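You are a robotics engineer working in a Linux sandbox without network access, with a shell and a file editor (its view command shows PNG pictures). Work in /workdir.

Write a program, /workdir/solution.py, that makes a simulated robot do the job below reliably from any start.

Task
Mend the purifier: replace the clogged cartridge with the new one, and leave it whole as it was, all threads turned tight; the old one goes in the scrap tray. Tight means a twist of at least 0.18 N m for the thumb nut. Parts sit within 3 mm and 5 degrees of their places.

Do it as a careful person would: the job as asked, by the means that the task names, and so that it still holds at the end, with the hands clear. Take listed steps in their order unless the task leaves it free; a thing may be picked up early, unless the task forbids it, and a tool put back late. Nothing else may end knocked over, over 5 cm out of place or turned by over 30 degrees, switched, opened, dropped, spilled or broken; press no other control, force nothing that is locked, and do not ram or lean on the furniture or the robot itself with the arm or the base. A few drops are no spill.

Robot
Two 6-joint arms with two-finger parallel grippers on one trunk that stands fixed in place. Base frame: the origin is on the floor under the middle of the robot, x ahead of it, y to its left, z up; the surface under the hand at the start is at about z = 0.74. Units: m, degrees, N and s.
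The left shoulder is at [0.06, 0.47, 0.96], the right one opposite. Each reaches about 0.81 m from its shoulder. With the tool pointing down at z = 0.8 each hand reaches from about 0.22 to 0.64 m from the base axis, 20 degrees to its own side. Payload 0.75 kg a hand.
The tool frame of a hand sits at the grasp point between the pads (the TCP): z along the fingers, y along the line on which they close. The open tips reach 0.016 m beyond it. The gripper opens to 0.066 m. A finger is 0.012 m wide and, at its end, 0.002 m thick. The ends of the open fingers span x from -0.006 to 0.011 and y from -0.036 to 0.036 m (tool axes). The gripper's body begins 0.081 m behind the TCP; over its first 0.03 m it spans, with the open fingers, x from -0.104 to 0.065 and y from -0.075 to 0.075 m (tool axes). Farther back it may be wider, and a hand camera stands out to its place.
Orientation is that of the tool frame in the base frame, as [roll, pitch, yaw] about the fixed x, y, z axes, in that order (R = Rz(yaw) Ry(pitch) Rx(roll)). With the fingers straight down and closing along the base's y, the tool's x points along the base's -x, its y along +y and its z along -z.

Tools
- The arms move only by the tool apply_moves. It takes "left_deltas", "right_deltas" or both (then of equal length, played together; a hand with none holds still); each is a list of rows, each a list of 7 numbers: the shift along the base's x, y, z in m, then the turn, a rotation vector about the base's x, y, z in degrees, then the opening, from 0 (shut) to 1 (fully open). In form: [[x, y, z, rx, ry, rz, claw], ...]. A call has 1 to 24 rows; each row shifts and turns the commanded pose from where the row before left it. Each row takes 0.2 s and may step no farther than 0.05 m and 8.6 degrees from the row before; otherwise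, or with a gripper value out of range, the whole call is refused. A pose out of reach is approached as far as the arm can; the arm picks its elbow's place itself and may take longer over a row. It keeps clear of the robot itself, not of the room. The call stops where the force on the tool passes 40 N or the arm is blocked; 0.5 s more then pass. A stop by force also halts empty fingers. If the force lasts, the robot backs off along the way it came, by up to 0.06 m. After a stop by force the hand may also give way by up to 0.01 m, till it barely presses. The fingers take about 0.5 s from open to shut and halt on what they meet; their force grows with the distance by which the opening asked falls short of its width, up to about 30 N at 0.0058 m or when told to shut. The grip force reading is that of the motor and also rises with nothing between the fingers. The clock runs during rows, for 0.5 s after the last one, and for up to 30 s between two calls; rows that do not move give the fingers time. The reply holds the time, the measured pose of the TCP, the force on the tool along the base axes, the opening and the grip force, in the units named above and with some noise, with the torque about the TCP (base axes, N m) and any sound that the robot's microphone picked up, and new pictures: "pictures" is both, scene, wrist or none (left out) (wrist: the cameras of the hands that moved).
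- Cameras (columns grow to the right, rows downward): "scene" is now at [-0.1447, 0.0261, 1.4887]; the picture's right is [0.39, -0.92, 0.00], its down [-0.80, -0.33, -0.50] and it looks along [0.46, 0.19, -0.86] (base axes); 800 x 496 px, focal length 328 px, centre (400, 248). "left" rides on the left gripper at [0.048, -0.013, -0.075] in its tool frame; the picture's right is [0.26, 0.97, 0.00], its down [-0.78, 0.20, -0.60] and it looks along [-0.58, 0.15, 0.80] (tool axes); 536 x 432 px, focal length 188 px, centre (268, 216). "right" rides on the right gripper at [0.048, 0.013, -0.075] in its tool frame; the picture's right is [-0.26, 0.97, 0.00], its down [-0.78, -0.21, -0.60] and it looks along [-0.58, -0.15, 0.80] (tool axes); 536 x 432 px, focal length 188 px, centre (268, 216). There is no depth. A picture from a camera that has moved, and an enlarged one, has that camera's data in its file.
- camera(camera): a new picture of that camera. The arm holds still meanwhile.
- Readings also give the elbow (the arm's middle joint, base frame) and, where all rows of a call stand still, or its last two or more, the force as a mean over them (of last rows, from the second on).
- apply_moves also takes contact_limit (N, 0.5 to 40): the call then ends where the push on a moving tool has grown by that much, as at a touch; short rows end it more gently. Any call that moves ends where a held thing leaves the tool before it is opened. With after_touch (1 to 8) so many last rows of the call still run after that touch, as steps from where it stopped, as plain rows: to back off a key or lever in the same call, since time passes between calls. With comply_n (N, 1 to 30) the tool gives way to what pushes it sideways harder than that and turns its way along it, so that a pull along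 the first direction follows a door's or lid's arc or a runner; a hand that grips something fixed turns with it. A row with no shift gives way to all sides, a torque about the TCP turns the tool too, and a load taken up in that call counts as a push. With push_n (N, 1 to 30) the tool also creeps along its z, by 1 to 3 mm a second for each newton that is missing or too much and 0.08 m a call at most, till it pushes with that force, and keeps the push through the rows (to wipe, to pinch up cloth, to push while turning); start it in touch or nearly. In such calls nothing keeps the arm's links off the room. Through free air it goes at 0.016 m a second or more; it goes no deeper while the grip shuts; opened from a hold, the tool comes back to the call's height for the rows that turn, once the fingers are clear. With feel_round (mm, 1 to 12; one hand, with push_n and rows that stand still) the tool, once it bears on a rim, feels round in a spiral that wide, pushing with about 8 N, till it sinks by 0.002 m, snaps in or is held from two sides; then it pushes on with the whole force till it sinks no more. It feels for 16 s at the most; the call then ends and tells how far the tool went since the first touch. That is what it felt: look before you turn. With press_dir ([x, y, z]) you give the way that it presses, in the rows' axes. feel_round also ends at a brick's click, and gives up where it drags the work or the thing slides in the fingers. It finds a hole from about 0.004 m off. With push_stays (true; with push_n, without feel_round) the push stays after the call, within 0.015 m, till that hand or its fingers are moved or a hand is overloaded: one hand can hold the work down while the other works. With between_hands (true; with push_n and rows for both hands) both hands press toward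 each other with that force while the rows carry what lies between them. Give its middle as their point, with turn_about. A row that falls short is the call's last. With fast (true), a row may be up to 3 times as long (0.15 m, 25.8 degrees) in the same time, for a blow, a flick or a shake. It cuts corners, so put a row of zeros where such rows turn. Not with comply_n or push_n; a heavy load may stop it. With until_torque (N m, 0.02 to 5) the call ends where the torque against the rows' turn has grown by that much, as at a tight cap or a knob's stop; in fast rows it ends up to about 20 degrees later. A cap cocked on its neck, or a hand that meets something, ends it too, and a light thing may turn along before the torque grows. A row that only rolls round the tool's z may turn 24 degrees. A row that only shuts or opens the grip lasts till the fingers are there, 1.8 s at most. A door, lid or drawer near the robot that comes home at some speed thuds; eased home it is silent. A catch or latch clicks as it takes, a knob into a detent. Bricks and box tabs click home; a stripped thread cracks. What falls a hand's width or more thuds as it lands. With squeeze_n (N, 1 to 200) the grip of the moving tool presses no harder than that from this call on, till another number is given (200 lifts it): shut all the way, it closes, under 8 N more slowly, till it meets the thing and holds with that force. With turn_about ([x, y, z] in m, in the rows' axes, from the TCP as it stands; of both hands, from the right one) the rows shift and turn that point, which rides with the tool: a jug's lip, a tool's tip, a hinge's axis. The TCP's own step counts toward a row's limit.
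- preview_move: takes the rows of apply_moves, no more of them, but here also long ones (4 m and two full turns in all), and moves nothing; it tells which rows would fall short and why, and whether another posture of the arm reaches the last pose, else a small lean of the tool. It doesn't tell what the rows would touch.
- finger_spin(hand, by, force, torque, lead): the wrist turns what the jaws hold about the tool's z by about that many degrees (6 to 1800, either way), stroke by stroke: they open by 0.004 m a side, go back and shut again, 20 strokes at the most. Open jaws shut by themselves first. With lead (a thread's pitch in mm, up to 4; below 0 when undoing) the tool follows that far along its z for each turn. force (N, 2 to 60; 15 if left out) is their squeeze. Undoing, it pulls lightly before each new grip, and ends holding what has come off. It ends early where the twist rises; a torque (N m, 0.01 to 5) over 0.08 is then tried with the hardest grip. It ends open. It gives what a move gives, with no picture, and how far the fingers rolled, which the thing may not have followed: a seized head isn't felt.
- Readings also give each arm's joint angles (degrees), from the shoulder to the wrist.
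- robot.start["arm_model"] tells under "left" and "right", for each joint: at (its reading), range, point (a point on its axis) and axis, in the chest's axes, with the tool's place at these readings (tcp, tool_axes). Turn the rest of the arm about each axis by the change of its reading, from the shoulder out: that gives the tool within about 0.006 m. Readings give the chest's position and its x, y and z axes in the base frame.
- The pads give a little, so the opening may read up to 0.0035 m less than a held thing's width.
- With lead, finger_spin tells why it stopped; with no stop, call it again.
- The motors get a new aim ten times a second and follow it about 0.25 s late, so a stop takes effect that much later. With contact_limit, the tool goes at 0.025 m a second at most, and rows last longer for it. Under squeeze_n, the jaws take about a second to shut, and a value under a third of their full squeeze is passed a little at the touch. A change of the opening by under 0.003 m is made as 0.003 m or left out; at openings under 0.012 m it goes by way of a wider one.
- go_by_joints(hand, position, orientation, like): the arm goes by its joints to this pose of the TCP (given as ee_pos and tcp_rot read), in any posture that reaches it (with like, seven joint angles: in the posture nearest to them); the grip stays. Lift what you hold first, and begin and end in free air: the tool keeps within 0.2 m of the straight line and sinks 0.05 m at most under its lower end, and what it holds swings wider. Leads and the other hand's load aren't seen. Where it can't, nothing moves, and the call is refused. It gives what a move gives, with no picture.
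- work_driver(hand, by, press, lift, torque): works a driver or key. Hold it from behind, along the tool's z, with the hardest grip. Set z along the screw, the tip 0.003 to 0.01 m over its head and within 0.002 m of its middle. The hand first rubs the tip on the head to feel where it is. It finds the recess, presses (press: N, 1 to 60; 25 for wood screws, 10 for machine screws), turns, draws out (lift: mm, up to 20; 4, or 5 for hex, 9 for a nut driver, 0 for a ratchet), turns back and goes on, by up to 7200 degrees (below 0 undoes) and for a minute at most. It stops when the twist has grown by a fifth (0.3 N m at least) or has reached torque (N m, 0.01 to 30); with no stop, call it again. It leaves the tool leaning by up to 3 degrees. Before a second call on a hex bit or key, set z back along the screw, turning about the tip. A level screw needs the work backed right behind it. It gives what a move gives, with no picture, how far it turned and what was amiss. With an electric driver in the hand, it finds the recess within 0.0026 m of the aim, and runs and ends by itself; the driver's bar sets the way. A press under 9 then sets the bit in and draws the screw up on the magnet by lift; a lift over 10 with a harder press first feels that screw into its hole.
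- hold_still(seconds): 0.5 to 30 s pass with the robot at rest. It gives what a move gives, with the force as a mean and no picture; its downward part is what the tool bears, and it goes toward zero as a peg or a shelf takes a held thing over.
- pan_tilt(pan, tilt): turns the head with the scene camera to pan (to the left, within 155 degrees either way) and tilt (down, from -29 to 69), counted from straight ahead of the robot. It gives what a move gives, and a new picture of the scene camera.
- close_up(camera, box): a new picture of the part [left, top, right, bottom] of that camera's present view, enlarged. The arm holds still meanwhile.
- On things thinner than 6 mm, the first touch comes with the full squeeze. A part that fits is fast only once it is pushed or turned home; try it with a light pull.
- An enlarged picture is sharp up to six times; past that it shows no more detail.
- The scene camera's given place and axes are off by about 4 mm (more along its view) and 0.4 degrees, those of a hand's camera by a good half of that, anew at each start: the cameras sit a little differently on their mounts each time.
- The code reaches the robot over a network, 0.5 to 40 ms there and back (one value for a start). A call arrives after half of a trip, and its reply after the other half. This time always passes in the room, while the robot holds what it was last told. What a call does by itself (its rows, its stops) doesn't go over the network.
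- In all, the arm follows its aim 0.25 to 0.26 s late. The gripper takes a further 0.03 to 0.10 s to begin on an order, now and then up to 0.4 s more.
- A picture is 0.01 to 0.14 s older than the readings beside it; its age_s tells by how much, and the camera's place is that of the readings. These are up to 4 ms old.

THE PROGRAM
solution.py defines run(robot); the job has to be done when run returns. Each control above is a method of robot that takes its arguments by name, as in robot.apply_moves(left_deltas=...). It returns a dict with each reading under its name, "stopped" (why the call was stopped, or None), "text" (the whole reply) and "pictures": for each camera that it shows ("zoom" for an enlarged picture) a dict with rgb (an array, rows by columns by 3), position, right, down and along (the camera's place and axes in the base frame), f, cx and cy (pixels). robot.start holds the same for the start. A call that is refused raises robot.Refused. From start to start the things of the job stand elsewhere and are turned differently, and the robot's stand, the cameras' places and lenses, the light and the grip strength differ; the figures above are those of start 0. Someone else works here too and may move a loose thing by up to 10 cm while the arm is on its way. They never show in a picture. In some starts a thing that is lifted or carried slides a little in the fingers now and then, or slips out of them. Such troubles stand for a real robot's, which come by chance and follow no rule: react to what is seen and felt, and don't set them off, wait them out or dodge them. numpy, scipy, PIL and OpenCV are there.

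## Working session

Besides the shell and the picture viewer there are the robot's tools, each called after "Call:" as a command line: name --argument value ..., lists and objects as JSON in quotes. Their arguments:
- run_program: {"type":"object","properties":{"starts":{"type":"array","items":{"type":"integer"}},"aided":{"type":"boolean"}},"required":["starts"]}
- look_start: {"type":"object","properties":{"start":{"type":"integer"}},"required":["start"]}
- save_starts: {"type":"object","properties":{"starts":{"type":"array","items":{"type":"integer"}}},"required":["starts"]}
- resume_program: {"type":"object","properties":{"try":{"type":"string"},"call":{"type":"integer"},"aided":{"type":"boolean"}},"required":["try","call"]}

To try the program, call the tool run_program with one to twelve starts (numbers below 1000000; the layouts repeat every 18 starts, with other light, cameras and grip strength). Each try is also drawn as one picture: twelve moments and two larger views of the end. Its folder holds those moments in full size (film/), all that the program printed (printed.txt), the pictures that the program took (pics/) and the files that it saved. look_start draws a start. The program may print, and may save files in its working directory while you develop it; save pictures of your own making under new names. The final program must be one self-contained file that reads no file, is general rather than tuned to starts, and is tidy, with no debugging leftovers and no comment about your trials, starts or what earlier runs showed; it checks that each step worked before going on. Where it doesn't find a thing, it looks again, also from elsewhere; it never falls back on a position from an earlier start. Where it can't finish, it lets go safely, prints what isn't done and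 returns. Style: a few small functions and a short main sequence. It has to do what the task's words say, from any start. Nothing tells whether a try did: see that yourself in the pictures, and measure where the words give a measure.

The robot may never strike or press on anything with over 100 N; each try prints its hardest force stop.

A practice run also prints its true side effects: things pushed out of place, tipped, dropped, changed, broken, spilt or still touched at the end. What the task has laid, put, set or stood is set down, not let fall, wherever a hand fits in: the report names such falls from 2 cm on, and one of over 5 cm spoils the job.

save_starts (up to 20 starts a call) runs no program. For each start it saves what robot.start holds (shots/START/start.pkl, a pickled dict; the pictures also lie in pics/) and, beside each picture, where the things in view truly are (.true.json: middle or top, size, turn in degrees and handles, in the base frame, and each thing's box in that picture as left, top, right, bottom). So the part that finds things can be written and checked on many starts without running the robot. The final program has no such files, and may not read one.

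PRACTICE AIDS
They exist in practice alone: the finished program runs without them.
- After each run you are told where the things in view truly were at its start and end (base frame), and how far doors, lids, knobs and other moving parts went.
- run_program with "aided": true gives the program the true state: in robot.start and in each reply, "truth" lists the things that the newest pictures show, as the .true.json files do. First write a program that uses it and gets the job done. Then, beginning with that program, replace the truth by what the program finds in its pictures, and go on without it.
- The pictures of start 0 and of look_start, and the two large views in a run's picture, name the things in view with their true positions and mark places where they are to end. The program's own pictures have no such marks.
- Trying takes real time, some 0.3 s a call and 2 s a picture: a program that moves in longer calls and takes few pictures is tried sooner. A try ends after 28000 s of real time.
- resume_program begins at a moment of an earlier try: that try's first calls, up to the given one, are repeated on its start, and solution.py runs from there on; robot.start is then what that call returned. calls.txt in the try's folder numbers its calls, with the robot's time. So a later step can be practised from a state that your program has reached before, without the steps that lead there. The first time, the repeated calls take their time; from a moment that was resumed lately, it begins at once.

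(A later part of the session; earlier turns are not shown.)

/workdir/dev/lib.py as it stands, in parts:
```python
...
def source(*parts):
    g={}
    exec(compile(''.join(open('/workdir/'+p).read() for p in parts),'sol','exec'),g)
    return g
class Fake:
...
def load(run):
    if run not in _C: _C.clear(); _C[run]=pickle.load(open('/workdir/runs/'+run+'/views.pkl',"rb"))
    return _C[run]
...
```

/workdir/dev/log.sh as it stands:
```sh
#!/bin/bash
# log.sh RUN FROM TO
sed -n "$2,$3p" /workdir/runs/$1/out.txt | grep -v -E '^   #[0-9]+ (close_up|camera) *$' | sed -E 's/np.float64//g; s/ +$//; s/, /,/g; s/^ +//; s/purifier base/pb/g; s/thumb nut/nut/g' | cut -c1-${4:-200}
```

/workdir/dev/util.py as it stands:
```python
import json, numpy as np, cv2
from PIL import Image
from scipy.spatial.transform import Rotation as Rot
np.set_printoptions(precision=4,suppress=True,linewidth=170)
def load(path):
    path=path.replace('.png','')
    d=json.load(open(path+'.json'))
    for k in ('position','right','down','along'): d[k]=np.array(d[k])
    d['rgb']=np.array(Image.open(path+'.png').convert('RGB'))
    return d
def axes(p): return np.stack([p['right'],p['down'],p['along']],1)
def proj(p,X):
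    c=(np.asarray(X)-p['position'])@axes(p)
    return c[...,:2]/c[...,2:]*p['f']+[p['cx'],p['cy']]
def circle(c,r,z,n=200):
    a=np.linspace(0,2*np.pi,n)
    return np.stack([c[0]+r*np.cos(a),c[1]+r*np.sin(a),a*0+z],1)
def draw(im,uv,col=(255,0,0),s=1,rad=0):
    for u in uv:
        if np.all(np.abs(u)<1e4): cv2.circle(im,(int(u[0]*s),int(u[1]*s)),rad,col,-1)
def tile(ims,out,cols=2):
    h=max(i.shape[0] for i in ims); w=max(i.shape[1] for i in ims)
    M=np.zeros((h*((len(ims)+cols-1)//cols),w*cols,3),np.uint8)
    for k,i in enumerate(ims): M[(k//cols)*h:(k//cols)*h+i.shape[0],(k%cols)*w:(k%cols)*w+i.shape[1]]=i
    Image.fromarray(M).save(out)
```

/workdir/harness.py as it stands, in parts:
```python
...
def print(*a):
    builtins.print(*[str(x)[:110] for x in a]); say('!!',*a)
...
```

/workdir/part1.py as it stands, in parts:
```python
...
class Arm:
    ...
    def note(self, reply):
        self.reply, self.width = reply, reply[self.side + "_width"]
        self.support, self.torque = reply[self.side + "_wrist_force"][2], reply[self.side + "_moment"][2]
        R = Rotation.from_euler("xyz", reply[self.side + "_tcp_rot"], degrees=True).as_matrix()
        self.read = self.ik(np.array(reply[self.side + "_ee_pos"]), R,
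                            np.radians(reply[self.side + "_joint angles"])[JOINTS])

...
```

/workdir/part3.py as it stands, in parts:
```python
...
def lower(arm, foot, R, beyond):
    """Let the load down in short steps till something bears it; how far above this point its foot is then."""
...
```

```bash
cd /workdir/dev && n=$(grep -n "> set_down" ../runs/020_start144/out.txt | head -1 | cut -d: -f1); ./log.sh 020_start144 $n $((n+28)) 170; grep -h "< free_spot" ../runs/020*/out.txt | cut -c1-60 | tr -d '\n' | sed 's/< free_spot (array(//g; s/np.float64//g; s/ //g'; python - <<'E'
from lib import *
t=load('019_start126')[2]
print(t[686][1]); print(t[686][2]['text'][:1200])
E
```

```text
> set_down  left
#169 t=226.4 l p=[510.0,191.9,184.5] F=[2.2,-1.1,-2.7] Mz=0.03 j4=60.4 j7=157.6 w=0.0261
#170 t=227.1 l p=[510.0,191.4,184.8] F=[-1.4,0.8,-1.4] Mz=-0.02 j4=60.4 j7=157.6 w=0.0261 {'position': [0.508746029632218,0.18416289404292258,0.9338413218542461],'like': 
#171 t=232.5 l p=[299.5,172.4,189.0] F=[3.8,-4.0,-0.4] Mz=0.04 j4=104.6 j7=31.1 w=0.0261
#172 t=234.8 l p=[248.2,167.9,189.5] F=[1.5,-5.2,-0.2] Mz=0.0 j4=110.5 j7=1.3 w=0.0261
#173 t=236.8 l p=[248.6,165.5,62.4] F=[0.4,-0.8,1.0] Mz=0.05 j4=118.1 j7=1.6 w=0.0261
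> see_held left
fit@174 q=0.62 moved=[0.6,-2.1,1.6] at=[250.7,165.6,41.9] axis=[1.6,0.1,1000.0]
< see_held ([-0.5,0.5,20.4],[-0.0,1.9,-1000.0])
#175 t=238.6 l p=[248.0,169.1,30.4] F=[0.7,-1.1,0.8] Mz=-0.05 j4=119.8 j7=1.0 w=0.0261
#176 t=239.5 l p=[247.5,170.2,30.4] F=[-0.8,0.8,0.3] Mz=-0.04 j4=119.8 j7=1.1 w=0.0261
#177 t=240.4 l p=[248.6,171.7,27.9] F=[-0.5,-2.2,-0.4] Mz=0.04 j4=119.8 j7=1.4 w=0.0261
#178 t=241.4 l p=[249.0,170.3,28.0] F=[0.1,0.8,1.2] Mz=-0.03 j4=119.8 j7=1.2 w=0.0261
> lower left
#179 t=242.3 l p=[248.9,170.6,25.0] F=[-2.1,1.2,0.3] Mz=-0.03 j4=119.8 j7=1.2 w=0.0261
#180 t=243.2 l p=[248.9,170.5,24.9] F=[-2.1,3.3,1.4] Mz=-0.01 j4=119.7 j7=1.1 w=0.0261
#181 t=244.2 l p=[249.0,170.4,24.9] F=[-1.8,1.8,1.0] Mz=0.0 j4=119.7 j7=1.1 w=0.0261
#182 t=245.1 l p=[249.1,170.2,24.9] F=[-1.2,2.9,0.7] Mz=0.02 j4=119.7 j7=1.1 w=0.0261
#183 t=245.9 l p=[249.2,170.2,24.9] F=[0.3,1.9,-0.3] Mz=-0.03 j4=119.7 j7=1.1 w=0.0261
#184 t=246.6 l p=[249.2,170.1,24.8] F=[-1.1,1.9,0.6] Mz=-0.02 j4=119.7 j7=1.1 w=0.0261
#185 t=247.3 l p=[249.3,170.0,24.6] F=[-1.0,0.9,0.9] Mz=0.02 j4=119.7 j7=1.1 w=0.0261
#186 t=248.1 l p=[249.4,169.9,24.6] F=[-0.9,2.2,1.1] Mz=-0.03 j4=119.6 j7=1.1 w=0.0261
#187 t=248.8 l p=[249.4,169.9,24.6] F=[-1.2,1.5,0.0] Mz=-0.03 j4=119.6 j7=1.1 w=0.0261
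#188 t=249.5 l p=[249.5,169.8,24.6] F=[-0.1,2.1,1.5] Mz=-0.02 j4=119.6 j7=1.1 w=0.0261
< lower (4.3,[250.0,170.0,0.0],[-0.5,0.5,20.4])
#189 t=250.5 l p=[249.5,169.7,24.6] F=[-0.5,1.2,1.0] Mz=0.01 j4=119.6 j7=1.1 w=0.0261
#190 t=251.4 l p=[250.7,170.0,24.9] F=[-1.6,1.3,0.6] Mz=0.01 j4=119.6 j7=1.2 w=0.0433 {'squeeze_n': 200}
#191 t=253.6 l p=[251.4,173.0,67.7] F=[0.0,0.3,-3.6] Mz=-0.03 j4=119.2 j7=0.1 w=0.0433
[0.3,-0.39,0.74]),(0.0))[0.31,-0.51,0.74]),(0.0))[0.3,-0.29,0.74]),(0.0))[0.38,-0.55,0.74]),(0.0))[0.3,0.39,0.74]),(0.0))[0.25,0.27,0.74]),(0.0))[0.25,0.18,0.74]),(0.0))[0.25,0.3,0.74]),(0.0))[0.26,0.17,0.74]),(0.0))[0.49,0.33,0.74]),(0.0))[0.25,0.3,0.74]),(0.0))[0.26,0.17,0.74]),(0.0))[0.33,0.32,0.74]),(0.0))[0.3,0.39,0.74]),(0.0))[0.25,0.29,0.74]),(0.0))[0.28,0.03,0.74]),(0.0))[0.47,0.43,0.74]),(0.0))[0.29,0.36,0.74]),(0.0))[0.26,0.23,0.74]),(0.0))[0.5,0.38,0.74]),(0.0))[0.3,0.39,0.74]),(0.0))[0.26,0.26,0.74]),(0.0))[0.25,0.17,0.74]),(0.0))[0.25,0.27,0.74]),(0.0))[0.26,0.18,0.74]),(0.0))[0.51,0.27,0.74]),(0.0))[0.33,0.28,0.74]),(0.0))[0.3,-0.39,0.74]),(6.0000[0.31,-0.51,0.74]),(6.0000[0.41,-0.42,0.74]),(6.0000[0.29,-0.28,0.74]),(6.0000[0.25,0.27,0.74]),(0.0))[0.26,0.14,0.74]),(0.0))[0.45,0.28,0.74]),(0.0))[0.25,0.3,0.74]),(0.0))[0.48,0.18,0.74]),(0.0))[0.3,0.37,0.74]),(0.0))[0.25,0.3,0.74]),(0.0))[0.26,0.17,0.74]),(0.0))[0.5,0.33,0.74]),(0.0)){'left_deltas': [[-0.0024316661276920226, 0.0025866373432550105, -0.0070628000484452835, -1.8019911582815509, -0.8684249469853623, -0.14093382026204365, 0.6515151515151514], [0.0, 0.0, 0.0, 0.0, 0.0, 0.0, 0.6515151515151514]]}
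clock: 762.9
left_ee_pos: [0.2481, 0.1762, 0.7645]
left_tcp_rot: [178.1, -0.3, 118.0]
left_wrist_force: [0.6, -0.3, 1.0]
left_moment: [0.07, 0.09, -0.01]
left_width: 0.0429
left_grasp_force: 0.1
left_joint angles: [58.5, 24.1, 0.0, 120.7, -3.4, 35.4, -0.8]
left_elbow: [0.153, 0.319, 1.2089]
left hand out of reach, approached as far as the arm can: row 1 (row 1: the arm would meet the robot's body; short by 0.008 m and 2.0 degrees)
right_ee_pos: [0.2714, -0.3516, 1.0662]
right_tcp_rot: [-177.9, 0.1, 179.7]
right_wrist_force: [0.1, 0.2, 0.0]
right_moment: [0.03, -0.03, 0.02]
right_width: 0.0559
right_grasp_force: 0.0
right_joint angles: [30.8, -21.4, 0.0, 110.5, -1.8, 92.0, 31.0]
right_elbow: [0.0129, -0.4978, 1.261]
left joints allow a turn about the tool's z of: [10.0, -140.0]
chest position: [-0.0, -0.0, 0.9601]
chest axes: [[1.0, 0.0, 0.0], [0.0, 1.0, 0.0], [0.0, 0.0, 1.0]]
```

```bash
cd /workdir/dev && cat > oor.py <<'E'
from lib import *
import re
for run in sys.argv[1:]:
    t=load(run)[2]; out=[]; last=-9
    for n,(name,kw,r) in enumerate(t):
        m=re.search(r'(left|right) hand out of reach.*',r.get('text',''))
        if m:
            if n-last>12: out.append(f"{n} {m[1][0]} {r[m[1]+'_ee_pos']} {r[m[1]+'_tcp_rot']} "+re.search(r'\(row \d+: (.*)\)',m[0])[1][:90])
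            last=n
    for o in out: print(run[1:3],run[9:],o)
E
python oor.py $(ls ../runs | grep -E '^0(14|19|20)') | sed "s/the arm would meet the robot's body/BODY/" | cut -c1-170
```

```text
14 130 258 l [0.2468, 0.1466, 0.7657] [-179.2, 11.7, 88.4] BODY; short by 0.005 m and 0.0 degrees
14 130 517 l [0.2463, 0.1507, 0.7637] [-179.5, 11.1, 88.2] BODY; short by 0.003 m and 0.0 degrees
19 126 183 l [0.2449, 0.1785, 0.7648] [177.7, -0.3, 118.2] BODY; short by 0.004 m and 0.0 degrees
19 126 685 l [0.2481, 0.176, 0.7646] [178.1, -0.3, 118.0] BODY; short by 0.004 m and 0.0 degrees
20 126 188 l [0.2429, 0.1784, 0.7651] [177.7, -0.8, 118.2] BODY; short by 0.005 m and 1.0 degrees
20 126 638 l [0.2445, 0.1784, 0.7638] [178.1, -0.9, 118.2] BODY; short by 0.005 m and 1.0 degrees
20 144 183 l [0.2441, 0.1675, 0.7633] [177.8, -0.1, 118.2] BODY; short by 0.003 m and 0.0 degrees
20 144 591 l [0.2483, 0.1645, 0.7643] [177.7, 0.2, 118.7] BODY; short by 0.005 m and 0.0 degrees
```

```bash
cd /workdir/dev; cat > oor2.py <<'E'
from lib import *
from scipy.spatial.transform import Rotation as Ro
C=np.array([[x,y,-0.081] for x in(-.104,-.05,0,.065) for y in(-.075,0,.075)])
rows=[]
for run in sys.argv[1:]:
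    t=load(run)[2]; seen={}
    for n,(name,kw,r) in enumerate(t):
        for s in('left','right'):
            if s+'_deltas' in kw:
                p=np.array(r[s+'_ee_pos']); R=Ro.from_euler('xyz',r[s+'_tcp_rot'],degrees=True).as_matrix()
                if p[2]<0.80 and np.hypot(*p[:2])<0.36:
                    X=C@R.T+p; k=np.hypot(X[:,0],X[:,1]).argmin(); key=tuple((p[:2]/0.03).round())
                    v=(p[2],'BODY' in r['text'].replace("robot's body",'BODY'),p.round(3).tolist(),round(r[s+'_tcp_rot'][2]),X[k].round(3).tolist(),round(np.hypot(*X[k,:2]),3),C[k,:2].tolist())
                    if key not in seen or v[0]<seen[key][0] or v[1]: seen[key]=v
    rows+=[(v[5],run[9:],*v[1:]) for v in seen.values()]
for r in sorted(rows)[:32]: print(*r)
E
python oor2.py $(ls ../runs | grep -E '^0(14|19|20)')
```

```text
0.182 130 True [0.246, 0.151, 0.764] 88 [0.169, 0.067, 0.864] 0.182 [-0.104, -0.075]
0.217 144 True [0.244, 0.167, 0.763] 118 [0.199, 0.086, 0.841] 0.217 [-0.05, -0.075]
0.22 144 False [0.248, 0.164, 0.764] 119 [0.203, 0.083, 0.842] 0.22 [-0.05, -0.075]
0.222 126 False [0.245, 0.177, 0.763] 118 [0.2, 0.096, 0.841] 0.222 [-0.05, -0.075]
0.222 132 False [0.255, -0.167, 0.759] -134 [0.145, -0.168, 0.824] 0.222 [0.065, 0.075]
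0.222 132 False [0.256, -0.167, 0.758] -134 [0.146, -0.168, 0.824] 0.222 [0.065, 0.075]
0.224 126 False [0.248, 0.177, 0.764] 118 [0.203, 0.096, 0.842] 0.224 [-0.05, -0.075]
0.226 132 False [0.254, -0.165, 0.779] -119 [0.204, -0.096, 0.865] 0.226 [-0.05, 0.075]
0.232 127 False [0.255, 0.17, 0.758] 127 [0.194, 0.127, 0.839] 0.232 [0.0, -0.075]
0.233 127 False [0.256, 0.17, 0.759] 127 [0.195, 0.128, 0.84] 0.233 [0.0, -0.075]
0.239 134 False [0.256, 0.224, 0.76] 169 [0.18, 0.158, 0.838] 0.239 [0.065, -0.075]
0.241 145 False [0.264, 0.172, 0.759] 129 [0.205, 0.127, 0.841] 0.241 [0.0, -0.075]
0.248 123 False [0.289, 0.212, 0.765] 57 [0.179, 0.172, 0.861] 0.248 [-0.104, -0.075]
0.248 134 False [0.263, 0.229, 0.76] 171 [0.189, 0.161, 0.838] 0.248 [0.065, -0.075]
0.255 134 False [0.257, 0.228, 0.758] -116 [0.162, 0.197, 0.839] 0.255 [0.065, 0.075]
0.26 155 False [0.274, 0.228, 0.758] 111 [0.238, 0.104, 0.837] 0.26 [-0.104, -0.075]
```

```bash
cd /workdir/dev && cat > catch.py <<'E'
# at each lower() on the rod: true offset of part from the stack below (1 mm steps) and the believed offset at contact
from lib import *
import re
g=source('part1.py','part2.py')
for run in sys.argv[2:]:
    V,start,tape=load(run)[:3]; L=open(f'/workdir/runs/{run}/out.txt').read().split('\n'); on=False; out=[]
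    for i,l in enumerate(L):
        if l.startswith('> thread') or l.startswith('> start_nut'): on=sys.argv[1] in l
        if l.startswith('> pick') or l.startswith('> tighten'): on=False
        if not on: continue
        m=re.search(r'fit@(\d+).*at=(\[.*?\]) axis=(\[.*?\])',l)
        if m and abs(eval(m[2])[2])<8: body=np.array(eval(m[2]))+np.array(eval(m[3]))*0.13; off=[v for v in V if v['n']==int(m[1])][0]
        if l.startswith('< lower'):
            gap,seat,inh=eval(l[8:]); n=int(re.search(r'#(\d+)',L[i-1])[1]); r=tape[n][2]; s=off['side']
            a=g['Arm'](Fake(start),s); a.offsets=off['offsets']; a.note(r); p,R=a.pose
            e=(p+R@np.array(inh)/1000)*1000-body; e=np.r_[e[:2],0]@R; nu=np.r_[(seat-body)[:2],0]@R
            out.append(f"{gap:.0f}:({e[0]:.1f},{e[1]:.1f})n({nu[0]:.1f},{nu[1]:.1f})")
    print(run[1:3],run[9:],*out)
E
python catch.py ring $(ls ../runs | grep -E '^0(19|20)') | cut -c1-330;  python catch.py nut $(ls ../runs | grep -E '^0(19|20)') | cut -c1-330
```

```text
19 126 51:(-0.8,-0.2)n(0.0,0.0) 0:(1.2,0.6)n(0.7,0.4)
19 129 1:(-0.7,-0.1)n(0.1,0.0)
19 131 0:(-1.2,-0.4)n(0.1,-0.0)
19 132 0:(0.1,-0.5)n(-0.0,-0.0)
19 133 0:(-1.0,-1.6)n(-0.1,0.0)
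19 134 0:(0.2,-0.9)n(0.0,0.1)
19 136 50:(-0.6,0.3)n(-0.1,-0.0) 4:(-0.7,0.6)n(0.7,-0.0)
19 137 1:(-0.3,0.1)n(0.0,0.0)
19 138 1:(-0.3,-0.3)n(-0.1,-0.0)
19 139 50:(-0.6,-1.0)n(-0.0,-0.1) 0:(0.0,0.4)n(0.5,0.5)
19 140 0:(0.1,-0.6)n(-0.1,0.0)
19 141 1:(-0.8,-0.5)n(0.0,-0.1)
20 117 52:(-0.9,-1.2)n(0.0,-0.0) 52:(-1.0,-0.1)n(-0.5,0.4) 51:(0.4,-1.2)n(0.9,0.1) 53:(-1.3,-1.9)n(-0.8,-1.0) 1:(-0.9,1.0)n(-0.1,1.5)
20 126 51:(-0.9,0.4)n(-0.0,-0.1) 51:(-0.8,-1.0)n(0.6,0.3) 52:(-1.8,-1.2)n(-0.4,-0.9) 50:(-0.9,0.3)n(-0.4,1.1) 0:(0.7,-0.9)n(1.3,-0.6)
20 137 1:(-1.3,-0.6)n(0.0,0.0)
20 139 0:(-0.4,0.3)n(-0.0,-0.1)
20 142 52:(-0.2,-1.1)n(0.0,0.0) 53:(-1.7,-1.3)n(0.3,0.6) 52:(0.8,-1.9)n(0.4,-0.9) 52:(-2.4,0.2)n(-1.1,0.5) 51:(0.8,-1.2)n(1.4,0.4) 53:(-2.2,-2.4)n(-0.8,-1.3) 37:(0.0,-0.0)n(-0.4,1.7) 38:(0.4,-0.4)n(1.6,-1.1) 38:(0.4,-0.3)n(-2.0,-0.2) 1:(0.5,0.3)n(1.5,1.6)
20 143 -0:(-0.5,-0.3)n(-0.0,-0.1)
20 144 0:(-0.7,-0.4)n(-0.0,0.0)
20 145 37:(0.0,0.3)n(-0.0,-0.1) -0:(0.1,0.5)n(0.7,-0.1)
20 146 37:(-0.2,0.8)n(-0.0,-0.0) 0:(-0.2,0.4)n(0.4,0.5)
20 147 0:(-0.2,-0.3)n(-0.1,0.0)
20 149 50:(-1.1,0.2)n(-0.1,0.0) -1:(-0.3,-0.2)n(0.6,-0.3)
20 155 50:(-0.7,-0.4)n(-0.1,-0.0) -0:(-1.1,-0.3)n(0.6,0.3)
19 126 -1:(0.4,-0.3)n(-0.0,-0.0)
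19 129 -2:(0.8,-0.3)n(0.0,0.1)
19 131 -1:(0.5,-0.9)n(0.0,0.1)
19 132 -4:(0.9,-1.6)n(-0.0,-0.1)
19 133 0:(0.4,0.3)n(0.0,0.0)
19 134 -4:(1.3,0.6)n(0.1,0.0)
19 136 -4:(0.9,-1.2)n(-0.0,-0.1)
19 137 -0:(0.5,-1.4)n(-0.1,-0.0)
19 138 -1:(2.2,-0.2)n(-0.0,-0.0) -1:(0.9,0.3)n(1.0,0.1)
19 139 -3:(0.2,-0.3)n(-0.0,-0.0)
19 140 0:(0.2,-0.3)n(0.0,-0.0)
19 141 -1:(1.0,0.1)n(-0.0,-0.1) -0:(2.6,-0.3)n(0.9,0.2) -2:(-1.2,-0.1)n(-0.1,1.4)
20 117 -1:(2.7,0.0)n(0.0,0.1)
20 126 -1:(-0.3,-0.2)n(-0.1,-0.0) -0:(0.9,0.5)n(0.9,0.5) -3:(-3.5,1.3)n(-0.6,1.3)
20 137 -0:(0.0,-0.3)n(0.0,0.0) -0:(2.4,-1.0)n(1.0,0.1) 0:(0.1,0.3)n(0.0,1.4) -3:(-1.0,2.0)n(-1.7,0.1)
20 139 -0:(0.7,0.6)n(-0.1,-0.1)
20 142 0:(0.2,-0.8)n(-0.0,-0.0)
20 143 -0:(0.1,-0.2)n(-0.0,-0.0)
20 144 -1:(3.4,-0.3)n(0.0,-0.0)
20 145 -0:(-0.1,0.3)n(0.0,0.0) -0:(0.7,0.2)n(1.0,0.1)
20 146 -1:(-0.3,-0.5)n(0.0,0.0)
20 147 -0:(-0.6,-0.4)n(-0.1,-0.1) -3:(2.0,-0.4)n(1.0,0.1)
20 149 -1:(0.5,-0.0)n(0.0,0.0)
20 155 -3:(1.0,-1.9)n(-0.0,-0.1)
```

```bash
cd /workdir; ls; ls runs; wc -l part*.py harness.py; cat part1.py
```

```text
dev
harness.py
mont.py
out.txt
part1.py
part1_v3.py
part1_v4.py
part2.py
part2_v3.py
part2_v4.py
part3.py
part3_v3.py
part3_v4.py
pics
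runs
shots
solution.py
start0
tail.py
002_start4
003_start4
004_start16
004_start20
004_start4
004_start9
005_start1
005_start25
006_start7
007_start7
008_start1
008_start7
009_start0
009_start1
009_start10
009_start11
009_start2
009_start3
009_start4
009_start5
009_start6
009_start7
009_start8
009_start9
010_start1
010_start2
010_start3
010_start5
010_start6
010_start7
011_start3
011_start4
011_start7
012_start108
012_start109
012_start110
012_start111
012_start112
012_start113
012_start114
012_start115
012_start116
012_start117
012_start118
012_start119
013_start109
014_start120
014_start121
014_start122
014_start123
014_start124
014_start125
014_start127
014_start128
014_start130
014_start134
014_start135
014_start137
015_start109
015_start115
015_start119
015_start121
015_start124
015_start127
015_start134
015_start137
016_start119
016_start120
016_start125
016_start134
017_start109
017_start119
017_start121
017_start124
017_start127
017_start134
018_start109
018_start119
018_start120
018_start121
018_start124
018_start125
018_start134
018_start137
019_start126
019_start129
019_start131
019_start132
019_start133
019_start134
019_start136
019_start137
019_start138
019_start139
019_start140
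019_start141
020_start117
020_start126
020_start137
020_start139
020_start142
020_start143
020_start144
020_start145
020_start146
020_start147
020_start149
020_start155
   267 part1.py
   252 part1_v3.py
   253 part1_v4.py
   311 part2.py
   309 part2_v3.py
   309 part2_v4.py
   712 part3.py
   661 part3_v3.py
   698 part3_v4.py
    81 harness.py
  3853 total
"""Replace the clogged cartridge of a water purifier, guided by the hand cameras."""
import copy
import itertools
from functools import partial

import cv2
import numpy as np
from scipy import ndimage
from scipy.optimize import least_squares
from scipy.spatial import ConvexHull
from scipy.spatial.transform import Rotation

UP = np.array([0.0, 0.0, 1.0])
JOINTS = [0, 1, 3, 4, 5, 6]
FRICTION = np.radians([0.05, 0.74, 0.28, 0.02, 0.11, 0.1])
SAG = np.radians([0.0, -1.0, -0.45, 0.0, -0.05, 0.0])
TOUCH = 6.0
OPEN = 0.066
TABLE = 0.74
ROD = 0.142


class Trouble(Exception):
    """A step did not work."""


def unit(v):
    return v / np.linalg.norm(v, axis=-1, keepdims=True)


def best(options):
    """The option with the highest first entry."""
    return max(options, key=lambda option: option[0])


def turn(rotvec):
    return Rotation.from_rotvec(rotvec).as_matrix()


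def rotvec(R):
    return Rotation.from_matrix(R).as_rotvec()


def align(a, b):
    """The least turn that brings direction a onto direction b."""
    normal = np.cross(a, b)
    return turn(unit(normal + 1e-12) * np.arctan2(np.linalg.norm(normal), a @ b))


def shift(before, after):
    """The row that takes one pose to another."""
    return np.r_[after[0] - before[0], np.degrees(rotvec(after[1] @ before[1].T))]


def tool_axes(heading, lean=0.0):
    """Fingers down, camera behind them as seen along the heading, tips leaning forward."""
    return Rotation.from_euler("yz", [-lean, heading]).as_matrix() @ np.diag([-1.0, 1.0, -1.0])


def camera_axes(picture):
    return turn(rotvec(np.stack([picture["right"], picture["down"], picture["along"]], 1)))


class Arm:
    """One arm, moved in true coordinates: its readings plus calibrated joint offsets."""

    def __init__(self, robot, side):
        self.robot, self.side = robot, side
        self.sign = 1 if side == "left" else -1
        model, chest = robot.start["arm_model"][side], np.array(robot.start["chest position"])
        self.axes = unit(np.array(model["axis"])[JOINTS])
        self.points = np.array(model["point"])[JOINTS] + chest
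        self.home = np.radians(model["at"])[JOINTS]
        self.limits = np.radians(model["range"])[JOINTS]
        self.home_pose = np.array(model["tcp"]) + chest, turn(rotvec(np.array(model["tool_axes"]).T))
        self.points[5], self.axes[5] = self.home_pose[0], -self.sign * self.home_pose[1][:, 2]
        self.offsets, self.claw, self.load = np.zeros(6), 1.0, None
        self.note(robot.start)
        self.aim, self.sag, self.adrift = self.read + SAG, SAG, True
        p, R = self.fk(self.read)[:2]
        picture = robot.start["pictures"][side]
        self.given_eye, self.eye_axes = (picture["position"] - p) @ R, R.T @ camera_axes(picture)
        self.eye = self.given_eye

    def fk(self, q):
        """Tool position, tool axes and Jacobian at these joint angles."""
        R, t, axes, points = np.eye(3), np.zeros(3), [], []
        for axis, point, r in zip(self.axes, self.points, turn(self.axes * (q - self.home)[:, None])):
            axes.append(R @ axis)
            points.append(R @ point + t)
            R, t = R @ r, t + R @ (point - r @ point)
        p = R @ self.home_pose[0] + t
        return p, R @ self.home_pose[1], np.r_[np.cross(axes, p - np.array(points)).T, np.transpose(axes)]

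    def ik(self, p, R, q):
        for _ in range(40):
            here, axes, J = self.fk(q)
            step = np.linalg.solve(J.T @ J + 2e-5 * np.eye(6), J.T @ np.r_[p - here, rotvec(R @ axes.T)])
            q = q + step / max(1.0, np.abs(step).max() / 0.3)
            q[2] = max(q[2], np.radians(6))
            if np.abs(step).max() < 1e-5:
                break
        return q

    def note(self, reply):
        self.reply, self.width = reply, reply[self.side + "_width"]
        self.support, self.torque = reply[self.side + "_wrist_force"][2], reply[self.side + "_moment"][2]
        R = Rotation.from_euler("xyz", reply[self.side + "_tcp_rot"], degrees=True).as_matrix()
        self.read = self.ik(np.array(reply[self.side + "_ee_pos"]), R,
                            np.radians(reply[self.side + "_joint angles"])[JOINTS])

    @property
    def pose(self):
        return self.fk(self.read + self.offsets)[:2]

    def bearing(self, p):
        out = p - self.points[1]
        return np.arctan2(out[1], out[0])

    def spare_reach(self, p, R):
        """How much farther the wrist could go before the elbow is too straight to steer well."""
        return 0.59 - np.linalg.norm(p - 0.2 * R[..., 2] - self.points[1], axis=-1)

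    def solve(self, p, R):
        """Joint angles for this pose, with the wrist unflipped and its roll in range."""
        q = np.array([-self.sign * self.bearing(p - 0.2 * R[:, 2]), 0.3, 1.4, 1.6 * (R[2, 2] > -0.5), 1.4, 0.0])
        axes = self.fk(q)[1]
        q[5] = -self.sign * np.arctan2(R[:, 0] @ axes[:, 1], R[:, 0] @ axes[:, 0])
        q = self.ik(p, R, q)
        q[5] = (q[5] + np.pi) % (2 * np.pi) - np.pi
        return q

    def move(self, p, R, step=0.035, touch=False, **options):
        """Go in a straight line, leading each joint by its friction so that none hangs back."""
        start = q = self.read
        p0, swing = self.pose[0], self.solve(p, R) - self.offsets - start
        axes = [self.fk(start + self.offsets + share * swing)[1] for share in np.linspace(0, 1, 9)]
        turned = 8 * max(np.linalg.norm(rotvec(a @ b.T)) for a, b in zip(axes, axes[1:]))
        count = int(np.ceil(max(np.linalg.norm(p - p0) / step, turned / 0.11, 1)))
        lag, rows, aim = self.aim - self.sag - q, [], self.fk(self.aim)
        for share in np.arange(1, count + 1) / count:
            axes = self.fk(start + self.offsets + share * swing)[1]
            new = self.ik(p0 + share * (p - p0), axes, q + self.offsets) - self.offsets
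            way = np.sign(new - q) * (np.abs(new - q) * count > 6e-4)
            lag = np.where(way == 0, 0.8 * np.clip(lag, -FRICTION, FRICTION), way * FRICTION)
            q, before, aim = new, aim, self.fk(new + lag + self.sag)
            row = shift(before, aim)
            parts = int(max(np.linalg.norm(row[:3]) / 0.049, np.linalg.norm(row[3:]) / 8.5)) + 1
            rows += [[*row / parts, self.claw]] * parts
        self.aim = q + lag + self.sag
        rest = [[0, 0, 0, 0, 0, 0, self.claw]] * (1 + 2 * int(np.abs(swing).max() / count > 0.025))
        if self.play(rows + rest, **options) and not touch:
            self.learn(way * (way * (self.read - start) > 0.002))
        return not self.reply["stopped"]

    def learn(self, way):
        """After a move through free air, put down to sag whatever friction does not explain."""
        seen = self.aim - self.sag - self.read
        if self.support < TOUCH and not self.adrift:
            self.sag = self.sag + 0.5 * (seen - np.where(way == 0, np.clip(seen, -FRICTION, FRICTION), way * FRICTION))

    def anchor(self):
        """The motors' aim wanders, and a stop loses it: give them a new one where the arm stands."""
        p, R = self.fk(self.read + SAG)[:2]
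        self.note(self.robot.go_by_joints(
            hand=self.side, position=p.tolist(), like=self.reply[self.side + "_joint angles"],
            orientation=Rotation.from_matrix(R).as_euler("xyz", degrees=True).tolist()))
        self.aim, self.sag, self.adrift = self.ik(p, R, self.read), SAG, False

    def trim(self, goal, point, level=False):
        """Bring this point of the tool over the goal, or also to its level, with the joints that have the least play."""
        for _ in range(3 + level):
            p, R, J = self.fk(self.read + self.offsets)
            error = goal - p - R @ point
            rising = level and abs(error[2]) > 0.0012
            if np.linalg.norm(error[:2]) < 0.0006 and not rising:
                break
            levers = (J[:3].T + np.cross(J[3:].T, R @ point)) * np.outer([1, 0, rising, 0, 1, 0], [1, 1, rising])
            change, start = error @ np.linalg.pinv(levers), self.read
            way = np.sign(change) * (np.abs(change) * np.linalg.norm(levers, axis=1) > 0.00025)
            before = self.fk(self.aim)
            self.aim = np.where(way == 0, self.aim, start + change + way * FRICTION + self.sag)
            self.play([[*shift(before, self.fk(self.aim)), self.claw], [0] * 6 + [self.claw]])
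            self.learn(way * (way * (self.read - start) > 0))

    @property
    def twist(self):
        """The wrist's roll in degrees, anticlockwise as seen from behind the hand."""
        return self.sign * np.degrees(self.read[5])

    def roll(self, degrees, step=23.0, **options):
        """Turn the last joint alone."""
        count = int(abs(degrees) / step) + 1
        row = [0, 0, 0, *(-self.fk(self.aim)[1][:, 2] * degrees / count), self.claw]
        self.aim = self.aim + np.radians([0, 0, 0, 0, 0, self.sign * degrees])
        return self.play([row] * count, **options)

    def play(self, rows, **options):
        """Run these rows; false if they were stopped."""
        for first in range(0, len(rows), 24):
            some = np.array(rows[first:first + 24], float).tolist()
            self.note(self.robot.apply_moves(**{self.side + "_deltas": some}, **options))
            if self.reply["stopped"] or "out of reach" in self.reply["text"]:
                self.aim, self.adrift = self.read + self.sag, True
            if self.lost_load:
                raise Trouble(f"the {self.load.name} slipped out of the fingers")
            if self.reply["stopped"]:
                return False
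        return True

    @property
    def lost_load(self):
        return self.load is not None and self.width < self.load.width - 0.006

    def grip(self, width):
        self.claw = float(np.clip(width / OPEN, 0, 1))
        self.play([[0, 0, 0, 0, 0, 0, self.claw]], squeeze_n=200)

    def release(self, width):
        """Stop pressing, then open the fingers."""
        self.move(*self.pose, touch=True)
        self.grip(width)

    def look(self, at=None, around=0.0):
        """A picture of the hand camera, enlarged on these points and what is around them if there are any."""
        if at is None:
            return View(self, self.robot.camera(camera=self.side)["pictures"][self.side])
        whole = self.robot.start["pictures"][self.side]
        p, R = self.pose
        seen = (np.atleast_2d(at) - p - R @ self.eye) @ R @ self.eye_axes
        scale = whole["f"] / np.maximum(seen[:, 2:], 0.02)
        uv = seen[:, :2] * scale + [whole["cx"], whole["cy"]]
        low, high = (uv - around * scale).min(0), (uv + around * scale).max(0)
        size = np.array(whole["rgb"].shape[1::-1])
        half = size / 2 * np.clip(1.25 * ((high - low) / size).max(), 0.25, 0.8)
        middle = np.clip((low + high) / 2, half, size - half)
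        box = np.r_[middle - half, middle + half].round().astype(int).tolist()
        return View(self, self.robot.close_up(camera=self.side, box=box)["pictures"]["zoom"])

    def travel(self, p, R):
        """Rise above all that stands on the table, go across and come down to this pose."""
        here, axes = self.pose
        height = TABLE + 0.165 + (max(self.load.in_hand[0][2], 0.018) if self.load else 0.018)
        if np.linalg.norm((p - here)[:2]) > 0.015:
            if here[2] < height - 0.005:
                self.go(self.within_reach(np.r_[here[:2], height], axes), axes)
            self.anchor()
            if p[2] < height - 0.005:
                self.go(self.within_reach(np.r_[p[:2], height], R), R)
        self.go(p, R)
        if self.adrift:
            self.anchor()

    def within_reach(self, p, R):
        inward = unit((self.points[1] - p) * [1, 1, 0])
        while self.spare_reach(p, R) < 0:
            p = p + 0.002 * inward
        return p

    def go(self, p, R, **options):
        if not self.move(p, R, **options):
            raise Trouble(f"the {self.side} arm was stopped: {self.reply['stopped']}")

    def withdraw(self):
        rest = np.array([0.28, 0.34 * self.sign, 1.06])
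        if self.adrift or np.linalg.norm(self.pose[0] - rest) > 0.03:
            self.travel(rest, tool_axes(0))
```

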